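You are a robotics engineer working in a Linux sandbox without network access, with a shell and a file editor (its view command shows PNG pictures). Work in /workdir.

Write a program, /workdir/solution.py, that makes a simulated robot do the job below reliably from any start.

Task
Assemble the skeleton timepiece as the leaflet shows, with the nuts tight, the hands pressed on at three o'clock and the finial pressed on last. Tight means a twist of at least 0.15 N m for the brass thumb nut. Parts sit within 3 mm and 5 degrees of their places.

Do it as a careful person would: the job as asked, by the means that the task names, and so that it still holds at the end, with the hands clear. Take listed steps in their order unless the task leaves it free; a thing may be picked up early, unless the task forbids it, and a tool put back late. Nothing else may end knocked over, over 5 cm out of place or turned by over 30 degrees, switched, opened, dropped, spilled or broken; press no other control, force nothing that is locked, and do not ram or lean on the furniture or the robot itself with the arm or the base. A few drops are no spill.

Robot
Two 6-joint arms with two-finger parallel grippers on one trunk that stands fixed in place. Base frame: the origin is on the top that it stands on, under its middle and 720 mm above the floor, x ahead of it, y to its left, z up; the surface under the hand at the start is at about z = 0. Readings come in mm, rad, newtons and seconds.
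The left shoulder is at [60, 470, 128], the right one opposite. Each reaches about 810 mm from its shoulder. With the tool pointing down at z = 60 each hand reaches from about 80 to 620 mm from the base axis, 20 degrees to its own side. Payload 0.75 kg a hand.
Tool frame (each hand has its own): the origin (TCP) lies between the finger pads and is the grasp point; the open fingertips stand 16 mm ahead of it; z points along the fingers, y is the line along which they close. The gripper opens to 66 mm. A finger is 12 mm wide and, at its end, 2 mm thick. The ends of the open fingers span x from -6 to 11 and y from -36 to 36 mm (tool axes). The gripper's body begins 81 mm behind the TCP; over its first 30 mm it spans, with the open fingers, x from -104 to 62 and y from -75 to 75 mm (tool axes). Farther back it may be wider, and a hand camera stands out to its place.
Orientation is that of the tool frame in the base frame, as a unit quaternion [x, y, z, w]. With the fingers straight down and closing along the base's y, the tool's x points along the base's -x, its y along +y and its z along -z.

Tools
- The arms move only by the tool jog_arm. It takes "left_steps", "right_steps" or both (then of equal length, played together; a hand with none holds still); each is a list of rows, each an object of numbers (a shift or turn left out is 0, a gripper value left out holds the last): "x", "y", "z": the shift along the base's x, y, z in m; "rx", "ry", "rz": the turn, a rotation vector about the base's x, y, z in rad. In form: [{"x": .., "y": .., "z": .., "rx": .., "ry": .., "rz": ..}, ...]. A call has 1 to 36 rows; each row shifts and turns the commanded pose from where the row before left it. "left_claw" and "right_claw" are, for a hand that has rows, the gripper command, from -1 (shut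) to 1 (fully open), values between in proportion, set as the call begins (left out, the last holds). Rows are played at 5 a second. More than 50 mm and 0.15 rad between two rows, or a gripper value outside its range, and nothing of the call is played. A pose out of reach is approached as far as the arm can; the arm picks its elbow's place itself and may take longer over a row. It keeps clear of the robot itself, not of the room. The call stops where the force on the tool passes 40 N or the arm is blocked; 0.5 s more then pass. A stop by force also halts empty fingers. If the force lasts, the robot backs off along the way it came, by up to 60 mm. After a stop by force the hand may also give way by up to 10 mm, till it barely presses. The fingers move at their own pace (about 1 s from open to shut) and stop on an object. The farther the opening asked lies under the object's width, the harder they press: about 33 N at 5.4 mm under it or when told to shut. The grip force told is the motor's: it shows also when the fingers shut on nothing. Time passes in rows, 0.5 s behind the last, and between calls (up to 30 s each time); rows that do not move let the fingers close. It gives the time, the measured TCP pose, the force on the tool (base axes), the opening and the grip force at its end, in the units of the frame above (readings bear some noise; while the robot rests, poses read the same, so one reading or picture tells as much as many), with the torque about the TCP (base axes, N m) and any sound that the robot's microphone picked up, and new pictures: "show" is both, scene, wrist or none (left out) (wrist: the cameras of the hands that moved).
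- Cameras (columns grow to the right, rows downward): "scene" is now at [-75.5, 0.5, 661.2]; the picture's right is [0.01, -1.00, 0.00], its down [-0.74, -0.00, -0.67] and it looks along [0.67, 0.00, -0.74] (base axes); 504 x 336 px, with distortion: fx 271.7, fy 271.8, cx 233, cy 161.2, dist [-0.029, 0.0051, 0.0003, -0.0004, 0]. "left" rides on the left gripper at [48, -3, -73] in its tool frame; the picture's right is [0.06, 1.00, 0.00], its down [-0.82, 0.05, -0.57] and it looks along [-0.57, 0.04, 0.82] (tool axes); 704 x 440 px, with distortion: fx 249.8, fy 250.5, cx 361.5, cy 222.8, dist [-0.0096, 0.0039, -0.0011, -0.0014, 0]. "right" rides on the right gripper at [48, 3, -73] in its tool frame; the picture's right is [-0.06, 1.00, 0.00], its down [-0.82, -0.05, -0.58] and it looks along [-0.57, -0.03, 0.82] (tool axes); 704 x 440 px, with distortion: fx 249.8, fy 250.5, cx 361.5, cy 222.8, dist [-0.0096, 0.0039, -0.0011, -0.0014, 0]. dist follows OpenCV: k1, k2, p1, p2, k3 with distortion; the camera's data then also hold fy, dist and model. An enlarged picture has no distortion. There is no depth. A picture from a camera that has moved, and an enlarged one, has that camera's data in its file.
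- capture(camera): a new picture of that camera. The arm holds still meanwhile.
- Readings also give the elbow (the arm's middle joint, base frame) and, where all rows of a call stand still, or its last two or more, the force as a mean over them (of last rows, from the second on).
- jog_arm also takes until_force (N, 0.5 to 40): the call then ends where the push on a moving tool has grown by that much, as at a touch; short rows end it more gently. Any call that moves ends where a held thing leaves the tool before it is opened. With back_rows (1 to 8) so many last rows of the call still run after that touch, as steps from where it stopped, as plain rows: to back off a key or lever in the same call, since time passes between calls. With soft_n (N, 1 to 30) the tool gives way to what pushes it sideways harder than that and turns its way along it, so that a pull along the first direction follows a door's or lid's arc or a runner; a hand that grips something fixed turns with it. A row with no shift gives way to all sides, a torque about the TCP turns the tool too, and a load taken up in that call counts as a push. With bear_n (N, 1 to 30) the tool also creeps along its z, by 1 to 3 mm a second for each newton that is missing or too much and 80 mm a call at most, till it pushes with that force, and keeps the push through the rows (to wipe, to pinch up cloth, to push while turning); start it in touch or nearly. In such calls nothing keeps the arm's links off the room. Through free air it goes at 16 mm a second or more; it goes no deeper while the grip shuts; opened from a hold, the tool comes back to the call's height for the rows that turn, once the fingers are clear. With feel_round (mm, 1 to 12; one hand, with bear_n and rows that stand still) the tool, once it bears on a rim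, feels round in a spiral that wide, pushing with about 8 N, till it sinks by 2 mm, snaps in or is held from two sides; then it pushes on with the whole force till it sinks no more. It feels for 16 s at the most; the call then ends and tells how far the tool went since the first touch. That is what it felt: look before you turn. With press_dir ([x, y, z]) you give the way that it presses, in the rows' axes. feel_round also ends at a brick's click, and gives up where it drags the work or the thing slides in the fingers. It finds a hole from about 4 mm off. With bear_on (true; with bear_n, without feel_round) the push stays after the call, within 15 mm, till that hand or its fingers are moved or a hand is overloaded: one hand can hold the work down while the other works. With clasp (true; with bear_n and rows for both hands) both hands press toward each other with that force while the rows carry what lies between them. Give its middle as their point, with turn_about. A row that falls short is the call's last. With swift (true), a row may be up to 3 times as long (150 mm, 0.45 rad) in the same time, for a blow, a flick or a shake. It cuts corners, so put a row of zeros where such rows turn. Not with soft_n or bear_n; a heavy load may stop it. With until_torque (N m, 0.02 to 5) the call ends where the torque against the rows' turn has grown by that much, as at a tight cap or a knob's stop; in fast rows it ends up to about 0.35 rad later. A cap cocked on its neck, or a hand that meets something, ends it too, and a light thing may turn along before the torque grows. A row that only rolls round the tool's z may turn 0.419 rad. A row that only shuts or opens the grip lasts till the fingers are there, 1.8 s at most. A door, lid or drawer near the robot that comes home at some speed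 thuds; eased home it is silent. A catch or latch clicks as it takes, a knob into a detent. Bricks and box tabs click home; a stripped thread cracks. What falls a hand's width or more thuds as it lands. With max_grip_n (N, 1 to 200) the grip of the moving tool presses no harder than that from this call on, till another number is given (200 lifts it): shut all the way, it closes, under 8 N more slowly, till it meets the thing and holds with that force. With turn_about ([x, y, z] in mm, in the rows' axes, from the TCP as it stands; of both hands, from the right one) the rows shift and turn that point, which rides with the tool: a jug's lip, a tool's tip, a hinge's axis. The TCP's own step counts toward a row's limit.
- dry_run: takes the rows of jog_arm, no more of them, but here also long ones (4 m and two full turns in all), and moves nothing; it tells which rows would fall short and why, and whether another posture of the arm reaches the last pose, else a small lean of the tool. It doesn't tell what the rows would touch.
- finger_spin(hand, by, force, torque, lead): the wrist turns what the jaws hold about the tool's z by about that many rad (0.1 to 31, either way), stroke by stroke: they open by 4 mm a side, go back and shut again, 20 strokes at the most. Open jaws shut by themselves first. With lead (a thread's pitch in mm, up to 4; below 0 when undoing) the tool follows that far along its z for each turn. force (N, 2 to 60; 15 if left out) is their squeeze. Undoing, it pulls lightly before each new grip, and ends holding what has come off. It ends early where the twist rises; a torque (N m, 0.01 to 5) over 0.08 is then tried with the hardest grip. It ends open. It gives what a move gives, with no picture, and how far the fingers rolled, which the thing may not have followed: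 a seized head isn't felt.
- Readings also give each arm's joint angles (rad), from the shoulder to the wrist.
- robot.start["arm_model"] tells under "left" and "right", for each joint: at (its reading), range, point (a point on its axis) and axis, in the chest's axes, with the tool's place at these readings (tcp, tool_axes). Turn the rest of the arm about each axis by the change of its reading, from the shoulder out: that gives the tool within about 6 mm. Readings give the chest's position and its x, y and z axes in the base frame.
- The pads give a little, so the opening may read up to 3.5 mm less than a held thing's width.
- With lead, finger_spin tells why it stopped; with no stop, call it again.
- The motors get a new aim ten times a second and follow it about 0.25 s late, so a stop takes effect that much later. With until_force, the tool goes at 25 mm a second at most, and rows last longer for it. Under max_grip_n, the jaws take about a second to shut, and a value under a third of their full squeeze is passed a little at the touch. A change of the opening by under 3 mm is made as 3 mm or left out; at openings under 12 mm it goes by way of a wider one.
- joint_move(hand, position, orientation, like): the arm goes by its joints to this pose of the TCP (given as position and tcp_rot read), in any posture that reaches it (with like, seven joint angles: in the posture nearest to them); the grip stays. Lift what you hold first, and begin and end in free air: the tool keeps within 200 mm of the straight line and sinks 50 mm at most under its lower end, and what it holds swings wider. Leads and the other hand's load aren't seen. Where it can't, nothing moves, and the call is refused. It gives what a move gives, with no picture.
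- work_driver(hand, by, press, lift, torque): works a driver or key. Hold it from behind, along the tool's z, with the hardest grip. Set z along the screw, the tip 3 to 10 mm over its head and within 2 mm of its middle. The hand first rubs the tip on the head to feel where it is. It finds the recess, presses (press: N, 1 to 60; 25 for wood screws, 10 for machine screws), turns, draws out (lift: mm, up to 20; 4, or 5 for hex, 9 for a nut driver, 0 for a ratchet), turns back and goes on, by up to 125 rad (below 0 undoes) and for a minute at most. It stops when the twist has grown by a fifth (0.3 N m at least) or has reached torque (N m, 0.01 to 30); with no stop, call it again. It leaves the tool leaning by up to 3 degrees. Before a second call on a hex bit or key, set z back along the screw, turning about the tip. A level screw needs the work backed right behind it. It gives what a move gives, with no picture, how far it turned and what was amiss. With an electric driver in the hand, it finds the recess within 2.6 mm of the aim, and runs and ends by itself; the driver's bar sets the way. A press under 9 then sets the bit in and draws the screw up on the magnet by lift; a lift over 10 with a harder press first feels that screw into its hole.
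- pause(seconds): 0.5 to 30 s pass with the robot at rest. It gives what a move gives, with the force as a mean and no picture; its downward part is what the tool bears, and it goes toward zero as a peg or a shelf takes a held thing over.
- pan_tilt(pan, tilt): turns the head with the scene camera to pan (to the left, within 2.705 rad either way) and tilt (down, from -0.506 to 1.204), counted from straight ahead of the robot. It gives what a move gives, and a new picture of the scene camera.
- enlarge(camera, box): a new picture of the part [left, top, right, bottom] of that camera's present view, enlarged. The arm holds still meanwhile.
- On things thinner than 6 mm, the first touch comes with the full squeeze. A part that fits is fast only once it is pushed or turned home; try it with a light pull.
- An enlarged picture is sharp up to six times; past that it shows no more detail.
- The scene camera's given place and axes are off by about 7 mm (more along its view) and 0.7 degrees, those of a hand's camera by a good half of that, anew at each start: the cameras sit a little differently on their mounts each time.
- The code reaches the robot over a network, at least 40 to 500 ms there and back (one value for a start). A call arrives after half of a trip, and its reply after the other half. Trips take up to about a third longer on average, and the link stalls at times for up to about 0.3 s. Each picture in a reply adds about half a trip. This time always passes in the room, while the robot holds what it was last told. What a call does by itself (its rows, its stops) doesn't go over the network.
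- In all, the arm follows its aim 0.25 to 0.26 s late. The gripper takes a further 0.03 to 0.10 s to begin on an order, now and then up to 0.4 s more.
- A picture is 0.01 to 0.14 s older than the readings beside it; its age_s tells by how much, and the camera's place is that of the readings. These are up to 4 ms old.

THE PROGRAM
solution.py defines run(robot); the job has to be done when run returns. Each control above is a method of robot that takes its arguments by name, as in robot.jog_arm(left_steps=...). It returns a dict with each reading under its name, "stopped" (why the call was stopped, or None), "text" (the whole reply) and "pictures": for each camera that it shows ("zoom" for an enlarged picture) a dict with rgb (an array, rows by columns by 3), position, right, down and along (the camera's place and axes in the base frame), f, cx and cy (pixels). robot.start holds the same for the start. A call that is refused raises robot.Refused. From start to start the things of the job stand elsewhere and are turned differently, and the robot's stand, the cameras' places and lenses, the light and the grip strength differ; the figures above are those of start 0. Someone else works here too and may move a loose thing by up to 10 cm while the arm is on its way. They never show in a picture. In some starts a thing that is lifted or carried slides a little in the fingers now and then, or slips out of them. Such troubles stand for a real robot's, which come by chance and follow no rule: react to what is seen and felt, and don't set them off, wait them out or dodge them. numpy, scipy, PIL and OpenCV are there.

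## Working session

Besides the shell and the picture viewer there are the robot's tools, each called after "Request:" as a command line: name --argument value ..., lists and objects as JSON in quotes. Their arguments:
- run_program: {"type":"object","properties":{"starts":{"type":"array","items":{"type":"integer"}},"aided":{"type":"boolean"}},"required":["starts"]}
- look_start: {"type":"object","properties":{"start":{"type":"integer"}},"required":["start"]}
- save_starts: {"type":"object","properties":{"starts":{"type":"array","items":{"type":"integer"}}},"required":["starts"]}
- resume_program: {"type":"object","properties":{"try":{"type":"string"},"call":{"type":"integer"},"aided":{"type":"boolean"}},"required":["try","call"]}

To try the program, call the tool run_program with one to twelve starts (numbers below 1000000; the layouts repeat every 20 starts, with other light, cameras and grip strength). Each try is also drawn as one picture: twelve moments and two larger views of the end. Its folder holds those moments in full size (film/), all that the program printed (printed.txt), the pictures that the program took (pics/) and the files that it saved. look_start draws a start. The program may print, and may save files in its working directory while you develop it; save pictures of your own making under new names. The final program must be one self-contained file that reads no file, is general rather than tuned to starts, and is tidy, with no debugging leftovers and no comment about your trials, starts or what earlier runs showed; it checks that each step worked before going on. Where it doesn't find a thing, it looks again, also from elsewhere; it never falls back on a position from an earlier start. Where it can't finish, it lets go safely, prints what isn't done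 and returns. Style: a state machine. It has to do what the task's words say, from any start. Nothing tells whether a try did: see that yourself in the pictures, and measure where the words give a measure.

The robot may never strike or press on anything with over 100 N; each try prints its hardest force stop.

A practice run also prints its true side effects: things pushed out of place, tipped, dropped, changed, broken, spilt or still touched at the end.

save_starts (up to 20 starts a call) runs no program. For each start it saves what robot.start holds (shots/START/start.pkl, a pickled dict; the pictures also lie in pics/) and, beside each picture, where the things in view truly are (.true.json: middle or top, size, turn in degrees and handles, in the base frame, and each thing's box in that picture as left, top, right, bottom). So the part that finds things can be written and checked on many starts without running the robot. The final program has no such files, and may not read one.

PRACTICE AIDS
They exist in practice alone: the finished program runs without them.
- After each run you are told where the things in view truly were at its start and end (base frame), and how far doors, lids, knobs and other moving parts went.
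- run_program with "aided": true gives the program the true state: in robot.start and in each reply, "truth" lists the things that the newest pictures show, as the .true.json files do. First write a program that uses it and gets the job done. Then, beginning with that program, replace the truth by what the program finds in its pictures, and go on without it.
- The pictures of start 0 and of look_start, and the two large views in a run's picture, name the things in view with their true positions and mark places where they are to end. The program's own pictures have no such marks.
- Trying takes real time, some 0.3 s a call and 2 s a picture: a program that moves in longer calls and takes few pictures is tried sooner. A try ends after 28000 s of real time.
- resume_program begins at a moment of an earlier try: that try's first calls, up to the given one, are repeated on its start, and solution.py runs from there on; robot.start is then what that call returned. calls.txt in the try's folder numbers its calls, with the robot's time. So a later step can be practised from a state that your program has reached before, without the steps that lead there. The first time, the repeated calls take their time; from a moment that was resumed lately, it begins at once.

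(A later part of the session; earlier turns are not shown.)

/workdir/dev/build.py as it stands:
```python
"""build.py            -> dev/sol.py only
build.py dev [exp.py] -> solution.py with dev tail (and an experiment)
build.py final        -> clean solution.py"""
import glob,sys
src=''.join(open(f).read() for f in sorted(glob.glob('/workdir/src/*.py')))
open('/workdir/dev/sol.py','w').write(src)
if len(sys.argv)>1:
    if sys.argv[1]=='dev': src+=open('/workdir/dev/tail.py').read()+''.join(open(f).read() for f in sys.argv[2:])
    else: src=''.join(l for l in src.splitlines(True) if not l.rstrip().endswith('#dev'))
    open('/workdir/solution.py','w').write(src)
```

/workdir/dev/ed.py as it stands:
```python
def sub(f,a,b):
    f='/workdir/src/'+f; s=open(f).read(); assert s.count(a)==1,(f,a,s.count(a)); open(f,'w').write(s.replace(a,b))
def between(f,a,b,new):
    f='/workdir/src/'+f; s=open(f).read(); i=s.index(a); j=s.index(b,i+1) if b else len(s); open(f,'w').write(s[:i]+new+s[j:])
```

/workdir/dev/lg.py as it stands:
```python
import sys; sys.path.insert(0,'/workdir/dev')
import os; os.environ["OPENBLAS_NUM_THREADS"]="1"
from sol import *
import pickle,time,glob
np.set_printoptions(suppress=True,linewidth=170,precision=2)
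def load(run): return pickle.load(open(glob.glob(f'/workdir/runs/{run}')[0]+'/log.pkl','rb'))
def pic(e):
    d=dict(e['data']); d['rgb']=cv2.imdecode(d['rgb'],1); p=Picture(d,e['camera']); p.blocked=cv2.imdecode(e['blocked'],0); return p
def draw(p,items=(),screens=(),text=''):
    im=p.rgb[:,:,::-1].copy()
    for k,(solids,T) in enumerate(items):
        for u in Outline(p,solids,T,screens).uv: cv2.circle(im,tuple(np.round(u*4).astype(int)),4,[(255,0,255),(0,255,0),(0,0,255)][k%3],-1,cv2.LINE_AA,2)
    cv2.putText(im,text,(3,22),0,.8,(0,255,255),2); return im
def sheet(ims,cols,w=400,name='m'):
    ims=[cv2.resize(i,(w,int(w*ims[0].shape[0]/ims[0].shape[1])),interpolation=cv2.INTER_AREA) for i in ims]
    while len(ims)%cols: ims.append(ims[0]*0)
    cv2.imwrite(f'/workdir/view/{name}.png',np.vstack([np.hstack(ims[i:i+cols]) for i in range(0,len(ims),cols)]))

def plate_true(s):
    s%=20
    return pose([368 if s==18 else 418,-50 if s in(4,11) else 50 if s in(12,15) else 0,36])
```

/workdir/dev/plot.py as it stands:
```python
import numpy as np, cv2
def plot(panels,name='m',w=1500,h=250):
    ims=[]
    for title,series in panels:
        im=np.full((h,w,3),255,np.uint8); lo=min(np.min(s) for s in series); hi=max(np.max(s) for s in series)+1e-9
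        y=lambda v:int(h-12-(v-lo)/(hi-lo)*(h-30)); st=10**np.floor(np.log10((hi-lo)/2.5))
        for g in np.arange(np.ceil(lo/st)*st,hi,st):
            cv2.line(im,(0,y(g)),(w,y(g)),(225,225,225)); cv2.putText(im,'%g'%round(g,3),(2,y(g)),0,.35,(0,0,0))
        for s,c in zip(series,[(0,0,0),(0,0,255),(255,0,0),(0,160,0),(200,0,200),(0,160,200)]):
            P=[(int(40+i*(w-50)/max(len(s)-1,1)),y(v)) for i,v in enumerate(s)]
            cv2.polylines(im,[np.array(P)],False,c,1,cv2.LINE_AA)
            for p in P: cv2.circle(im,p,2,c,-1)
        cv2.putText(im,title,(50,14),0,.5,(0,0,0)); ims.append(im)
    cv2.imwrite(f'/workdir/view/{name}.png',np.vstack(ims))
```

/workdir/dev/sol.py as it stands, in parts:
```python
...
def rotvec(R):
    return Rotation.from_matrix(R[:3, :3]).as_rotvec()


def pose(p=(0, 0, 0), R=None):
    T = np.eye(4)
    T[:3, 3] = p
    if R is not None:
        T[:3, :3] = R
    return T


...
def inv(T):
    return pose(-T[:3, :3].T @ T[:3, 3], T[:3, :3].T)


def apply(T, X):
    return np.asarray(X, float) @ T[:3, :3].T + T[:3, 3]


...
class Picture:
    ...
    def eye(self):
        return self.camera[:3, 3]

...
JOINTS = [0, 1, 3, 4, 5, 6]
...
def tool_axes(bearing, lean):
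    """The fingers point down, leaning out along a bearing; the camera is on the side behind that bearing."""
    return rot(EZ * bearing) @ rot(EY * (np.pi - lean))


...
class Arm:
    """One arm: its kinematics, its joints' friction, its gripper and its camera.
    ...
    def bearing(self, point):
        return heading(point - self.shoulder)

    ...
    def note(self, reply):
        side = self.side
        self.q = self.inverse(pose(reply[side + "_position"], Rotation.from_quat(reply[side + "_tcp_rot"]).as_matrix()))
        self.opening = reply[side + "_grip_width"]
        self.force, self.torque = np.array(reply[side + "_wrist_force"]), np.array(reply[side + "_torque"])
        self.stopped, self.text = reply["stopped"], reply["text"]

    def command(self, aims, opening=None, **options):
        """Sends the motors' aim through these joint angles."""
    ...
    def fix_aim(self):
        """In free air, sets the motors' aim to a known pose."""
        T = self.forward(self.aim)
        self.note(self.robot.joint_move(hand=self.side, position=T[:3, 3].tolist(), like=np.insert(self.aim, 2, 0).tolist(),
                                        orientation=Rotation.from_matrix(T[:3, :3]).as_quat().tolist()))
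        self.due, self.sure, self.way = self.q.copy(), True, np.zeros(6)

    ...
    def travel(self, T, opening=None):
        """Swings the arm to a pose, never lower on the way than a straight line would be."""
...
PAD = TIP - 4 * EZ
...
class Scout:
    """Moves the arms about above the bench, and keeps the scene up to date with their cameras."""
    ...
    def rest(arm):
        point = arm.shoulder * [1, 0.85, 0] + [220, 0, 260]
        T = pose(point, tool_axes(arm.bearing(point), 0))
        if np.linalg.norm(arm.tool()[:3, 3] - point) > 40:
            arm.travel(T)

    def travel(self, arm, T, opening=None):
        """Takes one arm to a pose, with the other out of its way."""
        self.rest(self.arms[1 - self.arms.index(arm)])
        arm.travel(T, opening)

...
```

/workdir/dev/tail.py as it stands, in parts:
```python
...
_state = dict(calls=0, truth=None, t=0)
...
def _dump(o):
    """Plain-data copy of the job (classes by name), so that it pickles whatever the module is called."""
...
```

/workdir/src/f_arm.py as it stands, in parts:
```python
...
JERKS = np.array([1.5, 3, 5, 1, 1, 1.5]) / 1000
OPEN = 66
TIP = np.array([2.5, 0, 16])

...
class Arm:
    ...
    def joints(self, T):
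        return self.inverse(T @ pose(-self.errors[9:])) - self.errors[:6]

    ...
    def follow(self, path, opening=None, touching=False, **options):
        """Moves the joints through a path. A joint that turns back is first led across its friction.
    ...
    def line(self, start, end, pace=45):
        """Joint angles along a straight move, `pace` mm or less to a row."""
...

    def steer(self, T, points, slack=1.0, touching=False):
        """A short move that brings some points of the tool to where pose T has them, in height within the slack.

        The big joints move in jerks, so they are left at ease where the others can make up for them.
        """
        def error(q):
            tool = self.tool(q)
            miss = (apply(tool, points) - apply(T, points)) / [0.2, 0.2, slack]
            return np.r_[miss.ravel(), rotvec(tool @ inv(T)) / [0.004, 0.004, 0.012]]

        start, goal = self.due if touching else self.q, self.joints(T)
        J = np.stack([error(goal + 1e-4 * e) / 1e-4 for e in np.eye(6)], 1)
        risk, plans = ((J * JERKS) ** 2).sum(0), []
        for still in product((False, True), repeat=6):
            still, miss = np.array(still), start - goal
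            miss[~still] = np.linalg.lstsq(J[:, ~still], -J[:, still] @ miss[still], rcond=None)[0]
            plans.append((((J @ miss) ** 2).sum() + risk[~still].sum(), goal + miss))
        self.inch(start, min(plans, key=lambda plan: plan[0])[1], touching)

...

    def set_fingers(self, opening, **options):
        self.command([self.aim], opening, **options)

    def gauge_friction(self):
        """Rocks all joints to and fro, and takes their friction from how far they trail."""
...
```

```bash
cd /workdir
cat > dev/j1.py <<'E'
from lg import *
np.set_printoptions(precision=1)
L=load(sys.argv[1]); a,b=int(sys.argv[2]),int(sys.argv[3]); prev=None
for e in L:
    if a<=e['call']<=b:
        if prev is not None: print(e['call'],'daim',(e['aim']-prev['aim'])*1e3,'dq',(e['q']-prev['q'])*1e3,'lag',(e['aim']-e['q'])*1e3,'d',(e['tool']-prev['tool'])[:3,3])
        prev=e
E
python dev/j1.py 020_start3 545 599 | sed 's/  */ /g'
```

```text
547 daim [ -1.2 -37.4 76.4 17.5 -49.3 -8.1] dq [ 0. -8. 76.7 12.3 -54. -0.8] lag [ -3.4 -30.9 -7.7 -0.2 -2.8 -13. ] d [ -6.3 -3.4 -19.6]
549 daim [ 6. -10.6 -8. 9.8 14. -15.6] dq [ -0.3 -7.5 -0.5 11.1 14.1 -18.8] lag [ 2.9 -34. -15.2 -1.5 -2.8 -9.8] d [-3. -0.4 3.7]
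551 daim [ 0. -7. 0. 8.7 1.9 -15.7] dq [ -0.4 -8.4 0.2 6.8 2.1 -14.3] lag [ 3.3 -32.5 -15.5 0.4 -3. -11.2] d [-0.9 0.5 4.6]
553 daim [ 0. 12.9 0. 2.5 -2. -3.7] dq [ 0.2 0.1 -4.2 3. 5.2 -4.8] lag [ 3. -19.8 -11.3 -0.1 -10.2 -10.2] d [-0.5 0.4 1.1]
555 daim [ 0. 16.9 0. -3. -4.1 11.3] dq [-0.3 0.6 2.1 5.3 -9.5 0. ] lag [ 3.3 -3.4 -13.3 -8.4 -4.8 1.1] d [ 0.4 1.5 -0.5]
557 daim [ 0. -12.9 0. -7. 10.1 -15.1] dq [ 0.2 1.3 -1.6 -7.5 10.6 -4.4] lag [ 3.1 -17.7 -11.7 -7.9 -5.3 -9.6] d [-0.3 -2.1 -0.8]
559 daim [ 0. 0. 0. 8.8 -7.8 -5.1] dq [ 0. 0.5 -3.3 3.6 1. -5.2] lag [ 3.1 -18.2 -8.4 -2.7 -14.1 -9.5] d [-0.1 0.9 0.8]
561 daim [ 0. 0. 0. -3. -2.1 12.3] dq [-0.1 0.2 -1.1 0.7 -0.2 -0.1] lag [ 3.2 -18.4 -7.4 -6.4 -16. 2.9] d [0.1 0.3 0.3]
563 daim [ 0. 50. 0. 0. 2. -4.] dq [ -0.3 25.6 0.7 -4.8 -10.1 -0.4] lag [ 3.5 6. -8. -1.6 -4. -0.7] d [ 1.6 0.1 -14.4]
565 daim [ 0. -63.1 0. 0. 0. 0. ] dq [ 0.4 -21.6 0.1 3.8 3. 0.6] lag [ 3. -35.5 -8.1 -5.4 -6.9 -1.4] d [-0.8 0.6 12.3]
567 daim [ 15.2 -5.5 0. -29.3 4.1 39.9] dq [ 11.7 -8.3 0.1 -30.7 1.2 39. ] lag [ 6.6 -32.7 -8.2 -4. -4. -0.4] d [-1. 0.7 4.6]
569 daim [-6. 29.9 0. -4.4 -2. 14.8] dq [-0.1 -0.9 2.6 -4.3 -3.5 14.1] lag [ 0.6 -1.9 -10.8 -4.1 -2.5 0.3] d [ 0.6 -0.5 -0.2]
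571 daim [ 0. -12.9 0. 7.3 4.1 -11.7] dq [ 0. 1.6 4.7 3.8 -2.1 -0. ] lag [ 0.6 -16.4 -15.4 -0.6 3.7 -11.4] d [-1. -0. -2.5]
573 daim [ 0. 0. 0. -9.1 -6.7 -12.2] dq [ -0.1 -1.8 1.6 -8.2 1.3 -12.3] lag [ 0.7 -14.6 -17. -1.5 -4.3 -11.3] d [ 0.7 -1.5 0.4]
575 daim [ 0. 0. 0. 12.1 -5.1 9.6] dq [ 0.1 0.8 -1. 8.2 -6.3 0.6] lag [ 0.5 -15.4 -16. 2.4 -3. -2.3] d [-0.2 2.1 0.3]
577 daim [ 0. 0. 0. -8.8 6.4 4. ] dq [-0.2 0.9 -2.3 -3.5 11.4 2.8] lag [ 0.7 -16.3 -13.7 -2.8 -8. -1.2] d [-0.6 -1.7 -0.4]
579 daim [ 0. 0. 0. 3. -10.9 6.5] dq [ 0.4 0.2 -1.2 2.7 -11.2 3.7] lag [ 0.3 -16.6 -12.6 -2.6 -7.7 1.6] d [1.1 2.2 0.9]
581 daim [ 0. 51.8 0. 0. 2. -4. ] dq [-0.5 26.7 1.2 4.5 -3.7 -0. ] lag [ 0.8 8.5 -13.8 -7.1 -2. -2.4] d [ -0.5 0.3 -15.6]
583 daim [ 0. -65. 0. 0. 0. 0.] dq [ 0.4 -27.6 -0.5 -1.9 -0.7 -0.6] lag [ 0.5 -28.9 -13.3 -5.1 -1.3 -1.8] d [ 0.7 0.5 16.1]
585 daim [ 0. 12.9 0. -7. 10.1 -6.2] dq [-0.2 0.9 -1.6 -9.1 9.3 -0.4] lag [ 0.7 -16.9 -11.7 -3.1 -0.4 -7.6] d [ 0.3 -2.2 -0.5]
587 daim [ 0. 0. 0. 11.7 -2. -6.2] dq [ 0.1 -1.2 2. 10. 2.5 -7.3] lag [ 0.6 -15.7 -13.7 -1.4 -4.9 -6.5] d [-2. 0.6 -0.2]
589 daim [ 0. 0. 0. -10.4 -5.8 13.4] dq [-0.2 0.3 -1. 0. -1.2 -0. ] lag [ 0.8 -16. -12.7 -11.9 -9.4 6.9] d [0.4 0.3 0.2]
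591 daim [ 0. 0. 0. -3.7 -1.1 -4. ] dq [ -0.3 0.9 -3.5 -13.1 -8.9 5.4] lag [ 1.1 -17. -9.3 -2.4 -1.6 -2.5] d [3.6 0. 1.3]
593 daim [ 0. 0. 0. 15.5 14.2 -8.2] dq [ 0.2 -0.2 1.2 12.3 13.8 0.5] lag [ 0.9 -16.8 -10.5 0.7 -1.2 -11.2] d [-3.7 -0.5 -1.2]
595 daim [ 0. 0. 0. -8.3 -8.2 -9.3] dq [-0.1 0.1 -0.5 -3.4 -1.3 -7.4] lag [ 1. -16.9 -10. -4.2 -8.1 -13.1] d [ 0.8 -0.2 0.2]
597 daim [ 0. 0. 0. 7.1 -2.9 9.8] dq [ 0. -0.2 0.6 -0.4 -5. 0. ] lag [ 1. -16.7 -10.6 3.4 -6. -3.3] d [0.6 0.6 0.2]
599 daim [ 0. 53.4 0. -3. 2. -4. ] dq [-0.3 28.6 -1.3 3.8 -0.9 -0.7] lag [ 1.3 8. -9.3 -3.4 -3.1 -6.6] d [ -0.5 0.3 -16. ]
```

```bash
cd /workdir; cat > dev/e_ik.py <<'E'
def _experiment(robot):
    arm = Arm(robot, "right"); out = []
    p = np.array([456., -50, 160]); b = arm.bearing(p)
    T = pose(p, tool_axes(b, 0.35))
    arm.travel(T); arm.fix_aim()
    def rec(tag):
        r = _state['last']
        out.append(dict(tag=tag, aim=arm.aim.copy(), q=arm.q.copy(), F=arm.force, M=arm.torque, t=r['t'], j=r['right_joint angles']))
    rec('start')
    E = np.eye(6) / 1000
    for s in [1] * 20 + [-1] * 20:
        a = arm.aim + s * (1.2 * E[3] + 0.8 * E[4]); arm.command([a, a]); rec('plain')
    for s in [1] * 20 + [-1] * 20:
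        a = arm.aim + s * (1.2 * E[3] + 0.8 * E[4]); arm.command([a + 5 * E[1], a - 5 * E[1], a]); rec('kick')
    for s in [1] * 20 + [-1] * 20:
        arm.aim = arm.aim + s * (1.2 * E[3] + 0.8 * E[4]); arm.fix_aim(); rec('jm')
    _pk.dump((out, _dump(arm)), open('ik.pkl', 'wb'))
E
python dev/build.py dev dev/e_ik.py
```

```text
(no output)
```

Request:
run_program --starts '[3]' --aided true

```text
start 3: the program ran to its end; ended at 134 s after 123 calls; force stops 0; side effects: none; picture: runs/021_start3/film.png
truly, at the start (base frame, mm): mainspring barrel middle [521.0, 343.0, 32.0], turned 81.0 degrees; center wheel middle [361.0, 331.0, 32.0], turned -102.0 degrees; third wheel middle [440.0, 265.0, 32.0], turned -180.0 degrees; fourth wheel middle [468.0, 183.0, 32.0], turned 139.0 degrees; escape wheel middle [234.0, 163.0, 32.0], turned -163.0 degrees; pallet anchor middle [346.0, 191.0, 32.0], turned 37.0 degrees; brass pillar middle [306.0, 335.0, 33.0], turned -90.0 degrees; brass pillar middle [211.0, 112.0, 33.0], turned 12.0 degrees; bridge bar middle [281.0, 0.0, 24.0], turned -90.0 degrees; clock face middle [412.0, -378.0, 18.0], turned 155.0 degrees; bell stem middle [448.0, -209.0, 35.0], turned 77.0 degrees; steel bell middle [481.0, -270.0, 20.0], turned -90.0 degrees; brass thumb nut middle [326.0, -190.0, 17.0], turned -90.0 degrees; brass thumb nut middle [326.0, -260.0, 17.0], turned -90.0 degrees; brass thumb nut middle [316.0, -330.0, 17.0], turned -90.0 degrees; short hour pointer middle [366.0, -209.0, 15.0], turned 63.0 degrees
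truly, at the end (base frame, mm): mainspring barrel middle [521.0, 343.0, 32.0], turned 81.0 degrees; center wheel middle [361.0, 331.0, 32.0], turned -102.0 degrees; fourth wheel middle [468.0, 183.0, 32.0], turned 139.0 degrees; escape wheel middle [234.0, 163.0, 32.0], turned -163.0 degrees; pallet anchor middle [346.0, 191.0, 32.0], turned 37.0 degrees; brass pillar middle [306.0, 335.0, 33.0], turned -90.0 degrees; bridge bar middle [281.0, 0.0, 24.0], turned -90.0 degrees; bell stem middle [448.0, -209.0, 35.0], turned 77.0 degrees; steel bell middle [481.0, -270.0, 20.0], turned -90.0 degrees; brass thumb nut middle [326.0, -190.0, 17.0], turned -90.0 degrees; brass thumb nut middle [326.0, -260.0, 17.0], turned -90.0 degrees; short hour pointer middle [366.0, -209.0, 15.0], turned 63.0 degrees; brass finial middle [486.0, -321.0, 17.0], turned 110.0 degrees; timepiece back plate middle [418.0, 0.0, 68.0], turned -90.0 degrees; clock job board middle [366.0, 0.0, 12.0], turned -90.0 degrees; small wash tub middle [644.0, 100.0, 45.0], turned -90.0 degrees
calls 123 pictures 0 robot time 134.3 wall 122 cpu 1
```

```bash
cd /workdir; cat > dev/ikp.py <<'E'
from lg import *
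from plot import plot
out,d=pickle.load(open(glob.glob('/workdir/runs/%s*/ik.pkl'%sys.argv[1])[0],'rb'))
A=np.array([e['aim'] for e in out]); Q=np.array([e['q'] for e in out]); J=np.array([e['j'] for e in out])[:,JOINTS]
plot([('joint %d: aim black, from pose red, told blue'%k,[(X[:,k]-A[0,k])*1e3 for X in (A,Q,J)]) for k in map(int,sys.argv[2])],w=1400,h=230)
E
python dev/ikp.py 021 234
```

```text
(no output)
```

View /workdir/view/m.png

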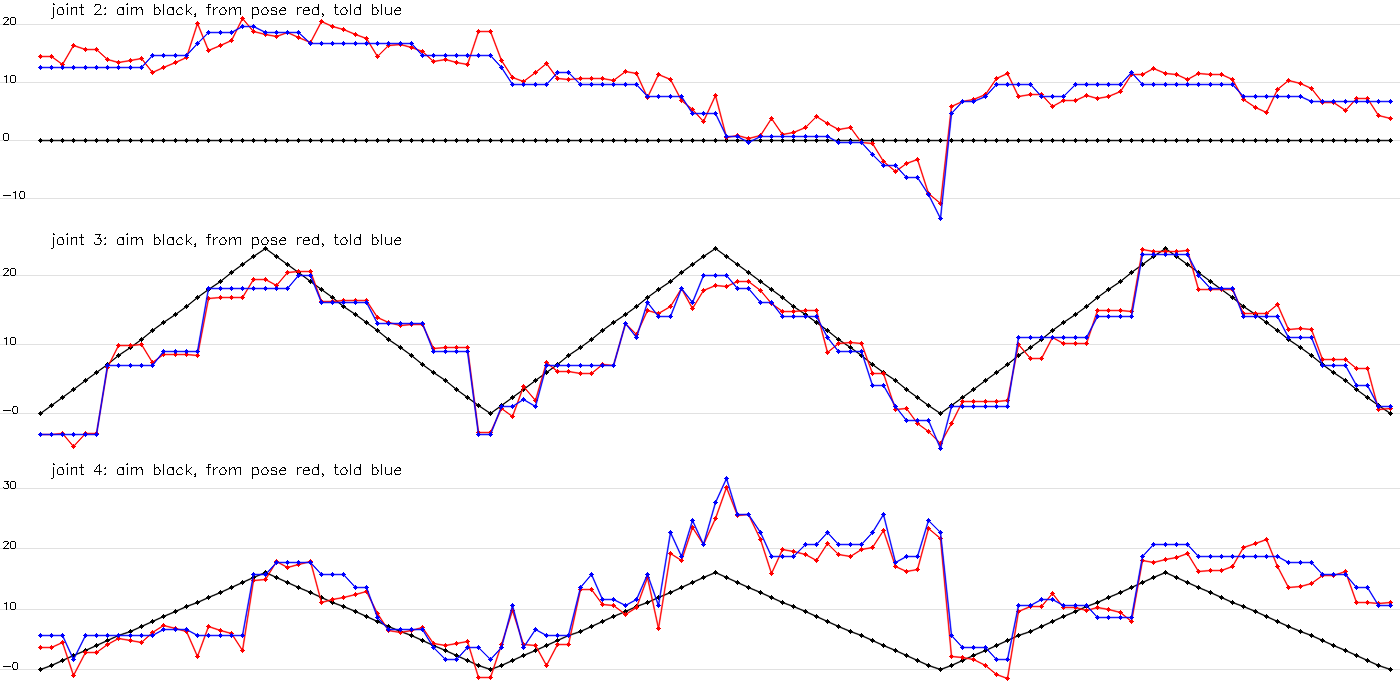

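```bash
cd /workdir/dev; python - <<'E'
from ed import *
between('f_arm.py','    def steer(','    def set_fingers','''    def steer(self, T, points, slack=1.0, run_up=False):
        """A short move that brings some points of the tool to where pose T has them, in height within the slack.

        The big joints move in jerks, so they are left still where the others can make up for them.
        Those of the wrist stick until they are well pushed, so they are exact only with a run-up.
        """
        def error(q):
            tool = self.tool(q)
            miss = (apply(tool, points) - apply(T, points)) / [0.2, 0.2, slack]
            return np.r_[miss.ravel(), rotvec(tool @ inv(T)) / [0.005, 0.005, 0.012]]

        goal = self.joints(T)
        J = np.stack([error(goal + 1e-4 * e) / 1e-4 for e in np.eye(6)], 1)
        risk, plans = ((J * JERKS) ** 2).sum(0), []
        for still in product((False, True), repeat=6):
            still, miss = np.array(still), self.q - goal
            miss[~still] = np.linalg.lstsq(J[:, ~still], -J[:, still] @ miss[still], rcond=None)[0]
            plans.append((((J @ miss) ** 2).sum() + risk[~still].sum(), goal + miss, ~still))
        _, end, moving = min(plans, key=lambda plan: plan[0])
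        if run_up:
            self.follow([np.where(moving & (RUN_UP > 0), np.minimum(self.q, end) - RUN_UP, end)] * 2 + [end])
        else:
            self.inch(self.q, end)

    def sink(self, depth, point, touching=False):
        """Lowers a point of the tool by the shoulder alone, which keeps it closely in line."""
        start, shoulder = self.due if touching else self.q, np.eye(6)[1]
        rate = (apply(self.tool(start), point) - apply(self.tool(start + 1e-4 * shoulder), point))[2] / 1e-4
        self.inch(start, start + shoulder * depth / rate, touching)

    def inch(self, start, end, touching=False):
        rows = int(np.linalg.norm((self.tool(start) - self.tool(end))[:3, 3]) / 5) + 2
        self.follow(list(np.linspace(start, end, rows)[1:]) + [end], touching=touching)

''')
sub('f_arm.py','OPEN = 66\n','RUN_UP = np.array([0, 0, 0, 14, 14, 25]) / 1000\nOPEN = 66\n')
E
cd ..; cat > dev/e_ik.py <<'E'
def _experiment(robot):
    for side in ('right', 'left'):
        arm = Arm(robot, side); rng = np.random.default_rng(0)
        p = np.array([456., -50, 160] if side == 'right' else [396, 75, 160]); b = arm.bearing(p)
        T = pose(p, tool_axes(b, 0.3 if side == 'right' else 0.1))
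        arm.travel(T); arm.gauge_friction()
        for mode in (False, True):
            E = []
            T = arm.tool()
            for k in range(12):
                G = pose(np.r_[rng.normal(0, 0.7, 2), 0]) @ T
                arm.steer(G, PAD, 2.5, mode); E.append(apply(arm.tool(), PAD) - apply(G, PAD))
            print(side, mode, np.round(np.hypot(*np.array(E).T[:2]), 1))
        E = []
        for k in range(4):
            for d in (12, -12):
                a = apply(arm.tool(), PAD); arm.sink(d, PAD, d < 0); E.append(apply(arm.tool(), PAD) - a)
            arm.steer(T, PAD, 2.5, True); E.append(apply(arm.tool(), PAD) - apply(T, PAD))
        print(np.round(np.array(E).T, 1))
        Scout.rest(arm)
E
python dev/build.py dev dev/e_ik.py
```

```text
(no output)
```

Request:
run_program --starts '[3]' --aided true

```text
start 3: the program ran to its end; ended at 119 s after 86 calls; force stops 0; side effects: none; picture: runs/022_start3/film.png
truly, at the start (base frame, mm): mainspring barrel middle [521.0, 343.0, 32.0], turned 81.0 degrees; center wheel middle [361.0, 331.0, 32.0], turned -102.0 degrees; third wheel middle [440.0, 265.0, 32.0], turned -180.0 degrees; fourth wheel middle [468.0, 183.0, 32.0], turned 139.0 degrees; escape wheel middle [234.0, 163.0, 32.0], turned -163.0 degrees; pallet anchor middle [346.0, 191.0, 32.0], turned 37.0 degrees; brass pillar middle [306.0, 335.0, 33.0], turned -90.0 degrees; brass pillar middle [211.0, 112.0, 33.0], turned 12.0 degrees; bridge bar middle [281.0, 0.0, 24.0], turned -90.0 degrees; clock face middle [412.0, -378.0, 18.0], turned 155.0 degrees; bell stem middle [448.0, -209.0, 35.0], turned 77.0 degrees; steel bell middle [481.0, -270.0, 20.0], turned -90.0 degrees; brass thumb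 nut middle [326.0, -190.0, 17.0], turned -90.0 degrees; brass thumb nut middle [326.0, -260.0, 17.0], turned -90.0 degrees; brass thumb nut middle [316.0, -330.0, 17.0], turned -90.0 degrees; short hour pointer middle [366.0, -209.0, 15.0], turned 63.0 degrees
truly, at the end (base frame, mm): mainspring barrel middle [521.0, 343.0, 32.0], turned 81.0 degrees; center wheel middle [361.0, 331.0, 32.0], turned -102.0 degrees; fourth wheel middle [468.0, 183.0, 32.0], turned 139.0 degrees; escape wheel middle [234.0, 163.0, 32.0], turned -163.0 degrees; pallet anchor middle [346.0, 191.0, 32.0], turned 37.0 degrees; brass pillar middle [306.0, 335.0, 33.0], turned -90.0 degrees; brass pillar middle [211.0, 112.0, 33.0], turned 12.0 degrees; bridge bar middle [281.0, 0.0, 24.0], turned -90.0 degrees; clock face middle [412.0, -378.0, 18.0], turned 155.0 degrees; bell stem middle [448.0, -209.0, 35.0], turned 77.0 degrees; steel bell middle [481.0, -270.0, 20.0], turned -90.0 degrees; brass thumb nut middle [326.0, -190.0, 17.0], turned -90.0 degrees; brass thumb nut middle [326.0, -260.0, 17.0], turned -90.0 degrees; brass thumb nut middle [316.0, -330.0, 17.0], turned -90.0 degrees; short hour pointer middle [366.0, -209.0, 15.0], turned 63.0 degrees; long minute pointer middle [501.0, -404.0, 5.0], turned 143.0 degrees
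#6 friction [ 6.2 15.   3.9  1.5  4.6  4.2] [[  9.1  -7.6  -4.9  -1.   -4.    9.9]
 [  4.8  34.2  23.    1.1   3.8   1.9]
 [  7.2   1.7 -22.7  -1.3  11.8   4.4]
 [  4.   34.2  15.    0.5  10.    1.1]]
right False [0.6 0.1 0.6 1.4 0.6 0.2 1.8 1.3 2.1 1.5 1.8 1.8]
right True [0.9 1.3 1.3 1.1 0.2 0.4 0.3 1.7 0.7 1.4 1.5 0.8]
[[  0.4  -0.5   1.4  -1.   -0.3  -0.2   1.   -1.6   0.8   0.9  -0.6   0. ]
 [  1.    0.5   0.8  -0.9   0.4  -0.9   1.8  -1.3   0.4   0.3   0.   -1.3]
 [-11.7  14.1   1.5 -13.6  13.1   2.  -11.9   8.2   3.1 -11.4  14.2  -5.1]]
#49 friction [ 5.7 12.4  8.6  1.9  1.2  4.9] [[  5.3  -7.3  -3.4   5.2   2.6   2.7]
 [  4.4  27.5  27.8  -0.1  -5.7   3. ]
 [  6.7 -11.8   4.1   1.4  -3.2  10.6]
 [  6.   39.4   6.7  -0.3   7.8   4.6]]
left False [0.3 0.8 2.  1.6 0.9 0.2 1.4 1.4 0.6 1.  0.3 1. ]
left True [1.4 1.2 0.7 1.1 1.6 0.7 0.9 0.7 0.7 0.6 1.1 1.3]
[[ -0.6   0.   -0.1   0.2  -0.    0.4  -0.3  -0.9   0.9   0.   -0.4  -0.1]
 [ -0.    0.7   0.7  -0.8   0.4  -0.1   0.1   1.1  -1.7   0.8   0.3   0.1]
 [-11.    8.2  -0.3  -8.    9.6   1.5 -10.8   7.9  -0.8  -7.7   8.5   0.2]]
calls 86 pictures 0 robot time 119.3 wall 85 cpu 1
```

```bash
cd /workdir; cat > dev/e_ik.py <<'E'
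def _experiment(robot):
    arm = Arm(robot, "right")
    p = np.array([456., -50, 200]); b = arm.bearing(p)
    T = pose(p, tool_axes(b, 0.35))
    arm.travel(T); arm.fix_aim()
    def jog(rows):
        r = robot.jog_arm(right_steps=rows); arm.note(r); return r
    def where(tag):
        jog([dict(z=0.02), dict(z=-0.02), {}, {}]); U = arm.tool()
        print(tag, (U - T)[:3, 3], rotvec(U @ inv(T)) * 1000, (arm.q - arm.aim) * 1000)
    print(jog([{}])['text'])
    where('start'); where('start'); where('start')
    for k in range(3): jog([dict(x=0.00004), dict(x=0.00004), dict(x=-0.00008)] * 12)
    where('x .04')
    jog([dict(x=0.0004), dict(x=0.0004), dict(x=-0.0008)] * 12); where('x .4')
    for k in range(2): jog([dict(rz=0.0004), dict(rz=0.0004), dict(rz=-0.0008)] * 12)
    where('rz .4')
    for k in range(2): jog([dict(z=0.003), dict(z=-0.006), dict(z=0.003)] * 12)
    where('z kicks in one call')
    for k in range(15): jog([dict(z=0.003), dict(z=-0.006), dict(z=0.003)])
    where('z kicks in many calls')
    E = np.eye(6) / 1000
    for k in range(15): arm.command([arm.aim + 5 * E[1], arm.aim - 5 * E[1], arm.aim])
    where('shoulder kicks in many calls')
    for k in range(2): arm.command([arm.aim + 5 * E[1], arm.aim - 5 * E[1], arm.aim] * 12)
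    where('shoulder kicks in one call')
    print(robot.dry_run(right_steps=[dict(z=0.001)])['text'])
    print(robot.dry_run(right_steps=[dict(x=0.3)])['text'])
E
python dev/build.py dev dev/e_ik.py
```

```text
(no output)
```

Request:
run_program --starts '[3]' --aided true

```text
start 3: the program ran to its end; ended at 137 s after 56 calls; force stops 0; side effects: none; picture: runs/023_start3/film.png
truly, at the start (base frame, mm): mainspring barrel middle [521.0, 343.0, 32.0], turned 81.0 degrees; center wheel middle [361.0, 331.0, 32.0], turned -102.0 degrees; third wheel middle [440.0, 265.0, 32.0], turned -180.0 degrees; fourth wheel middle [468.0, 183.0, 32.0], turned 139.0 degrees; escape wheel middle [234.0, 163.0, 32.0], turned -163.0 degrees; pallet anchor middle [346.0, 191.0, 32.0], turned 37.0 degrees; brass pillar middle [306.0, 335.0, 33.0], turned -90.0 degrees; brass pillar middle [211.0, 112.0, 33.0], turned 12.0 degrees; bridge bar middle [281.0, 0.0, 24.0], turned -90.0 degrees; clock face middle [412.0, -378.0, 18.0], turned 155.0 degrees; bell stem middle [448.0, -209.0, 35.0], turned 77.0 degrees; steel bell middle [481.0, -270.0, 20.0], turned -90.0 degrees; brass thumb nut middle [326.0, -190.0, 17.0], turned -90.0 degrees; brass thumb nut middle [326.0, -260.0, 17.0], turned -90.0 degrees; brass thumb nut middle [316.0, -330.0, 17.0], turned -90.0 degrees; short hour pointer middle [366.0, -209.0, 15.0], turned 63.0 degrees
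truly, at the end (base frame, mm): mainspring barrel middle [521.0, 343.0, 32.0], turned 81.0 degrees; center wheel middle [361.0, 331.0, 32.0], turned -102.0 degrees; fourth wheel middle [468.0, 183.0, 32.0], turned 139.0 degrees; escape wheel middle [234.0, 163.0, 32.0], turned -163.0 degrees; pallet anchor middle [346.0, 191.0, 32.0], turned 37.0 degrees; brass pillar middle [306.0, 335.0, 33.0], turned -90.0 degrees; bridge bar middle [281.0, 0.0, 24.0], turned -90.0 degrees; bell stem middle [448.0, -209.0, 35.0], turned 77.0 degrees; steel bell middle [481.0, -270.0, 20.0], turned -90.0 degrees; brass thumb nut middle [326.0, -190.0, 17.0], turned -90.0 degrees; brass thumb nut middle [326.0, -260.0, 17.0], turned -90.0 degrees; short hour pointer middle [366.0, -209.0, 15.0], turned 63.0 degrees; brass finial middle [486.0, -321.0, 17.0], turned 110.0 degrees; timepiece back plate middle [418.0, 0.0, 68.0], turned -90.0 degrees; clock job board middle [366.0, 0.0, 12.0], turned -90.0 degrees; small wash tub middle [644.0, 100.0, 45.0], turned -90.0 degrees
t: 4.7
left_position: [340.8, 93.1, 227.2]
left_tcp_rot: [0.003, 1.0, 0.009, -0.006]
left_wrist_force: [3.2, -3.3, 2.3]
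left_mean force: [2.6, -3.19, 2.16]
left_torque: [0.04, 0.05, -0.05]
left_grip_width: 66.1
left_gripper_force: 0.0
left_joint angles: [0.93, 0.428, 0.0, 0.974, 0.0, 1.763, 0.923]
left_elbow: [166.9, 327.0, 376.0]
right_position: [456.7, -49.6, 188.1]
right_tcp_rot: [-0.39, 0.906, 0.061, 0.151]
right_wrist_force: [-2.9, -1.6, -0.4]
right_mean force: [-2.79, -1.78, 0.17]
right_torque: [-0.16, 0.1, -0.13]
right_grip_width: 66.1
right_gripper_force: 0.1
right_joint angles: [0.817, 0.586, 0.0, 0.876, -0.009, 1.353, 0.003]
right_elbow: [206.9, -313.1, 345.0]
right joints allow a turn about the tool's z of: [2.967, -2.967]
chest position: [-0.0, -0.1, 128.1]
chest axes: [[1.0, 0.0, 0.0], [0.0, 1.0, 0.0], [0.0, 0.0, 1.0]]
start [ 1.7  1.7 -9.6] [-18.19   7.57  -3.18] [ 8.2  18.25 -5.05 -4.66 11.58  8.69]
start [  1.5   0.9 -12.9] [-21.56  10.41  -3.22] [ 7.51 17.06  7.13 -4.69  5.    8.09]
start [  2.3   1.  -11.5] [-19.28   9.24  -1.23] [ 6.   18.57  0.36 -2.82  7.77  4.57]
x .04 [  1.9  -0.3 -15.1] [-22.46  12.53  -3.86] [ 5.09 14.93 17.72 -3.23 -1.37  6.44]
x .4 [  1.3  -0.6 -16.1] [-25.06  13.56  -4.04] [ 5.94 13.81 22.45 -4.56 -2.38  7.39]
rz .4 [  1.5  -0.4 -13. ] [-20.78   8.6   -3.36] [ 6.09 10.31 19.5  -5.04 -2.44  6.74]
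z kicks in one call [  1.4  -0.9 -14. ] [-21.56  10.41  -3.22] [ 5.26  9.4  24.02 -3.96 -4.25  5.86]
z kicks in many calls [  1.3  -0.9 -12.4] [-19.75  11.19  -2.9 ] [ 4.69  9.09 19.35 -1.91 -0.06  5.13]
shoulder kicks in many calls [  1.4   0.1 -12.4] [-18.97   9.38  -3.04] [ 6.19 11.35 15.85 -3.21 -0.62  6.71]
shoulder kicks in one call [  2.2   0.9 -11.2] [-24.99   9.3   -6.45] [ 8.09 22.38 -8.12 -8.99 16.69 11.43]
every row is in reach
right hand would fall short: row 1 (row 1: the arm is stretched; short by 248.0 mm and 0.0 rad; no clear posture reaches the last pose from here)
calls 56 pictures 0 robot time 137.1 wall 111 cpu 1
```

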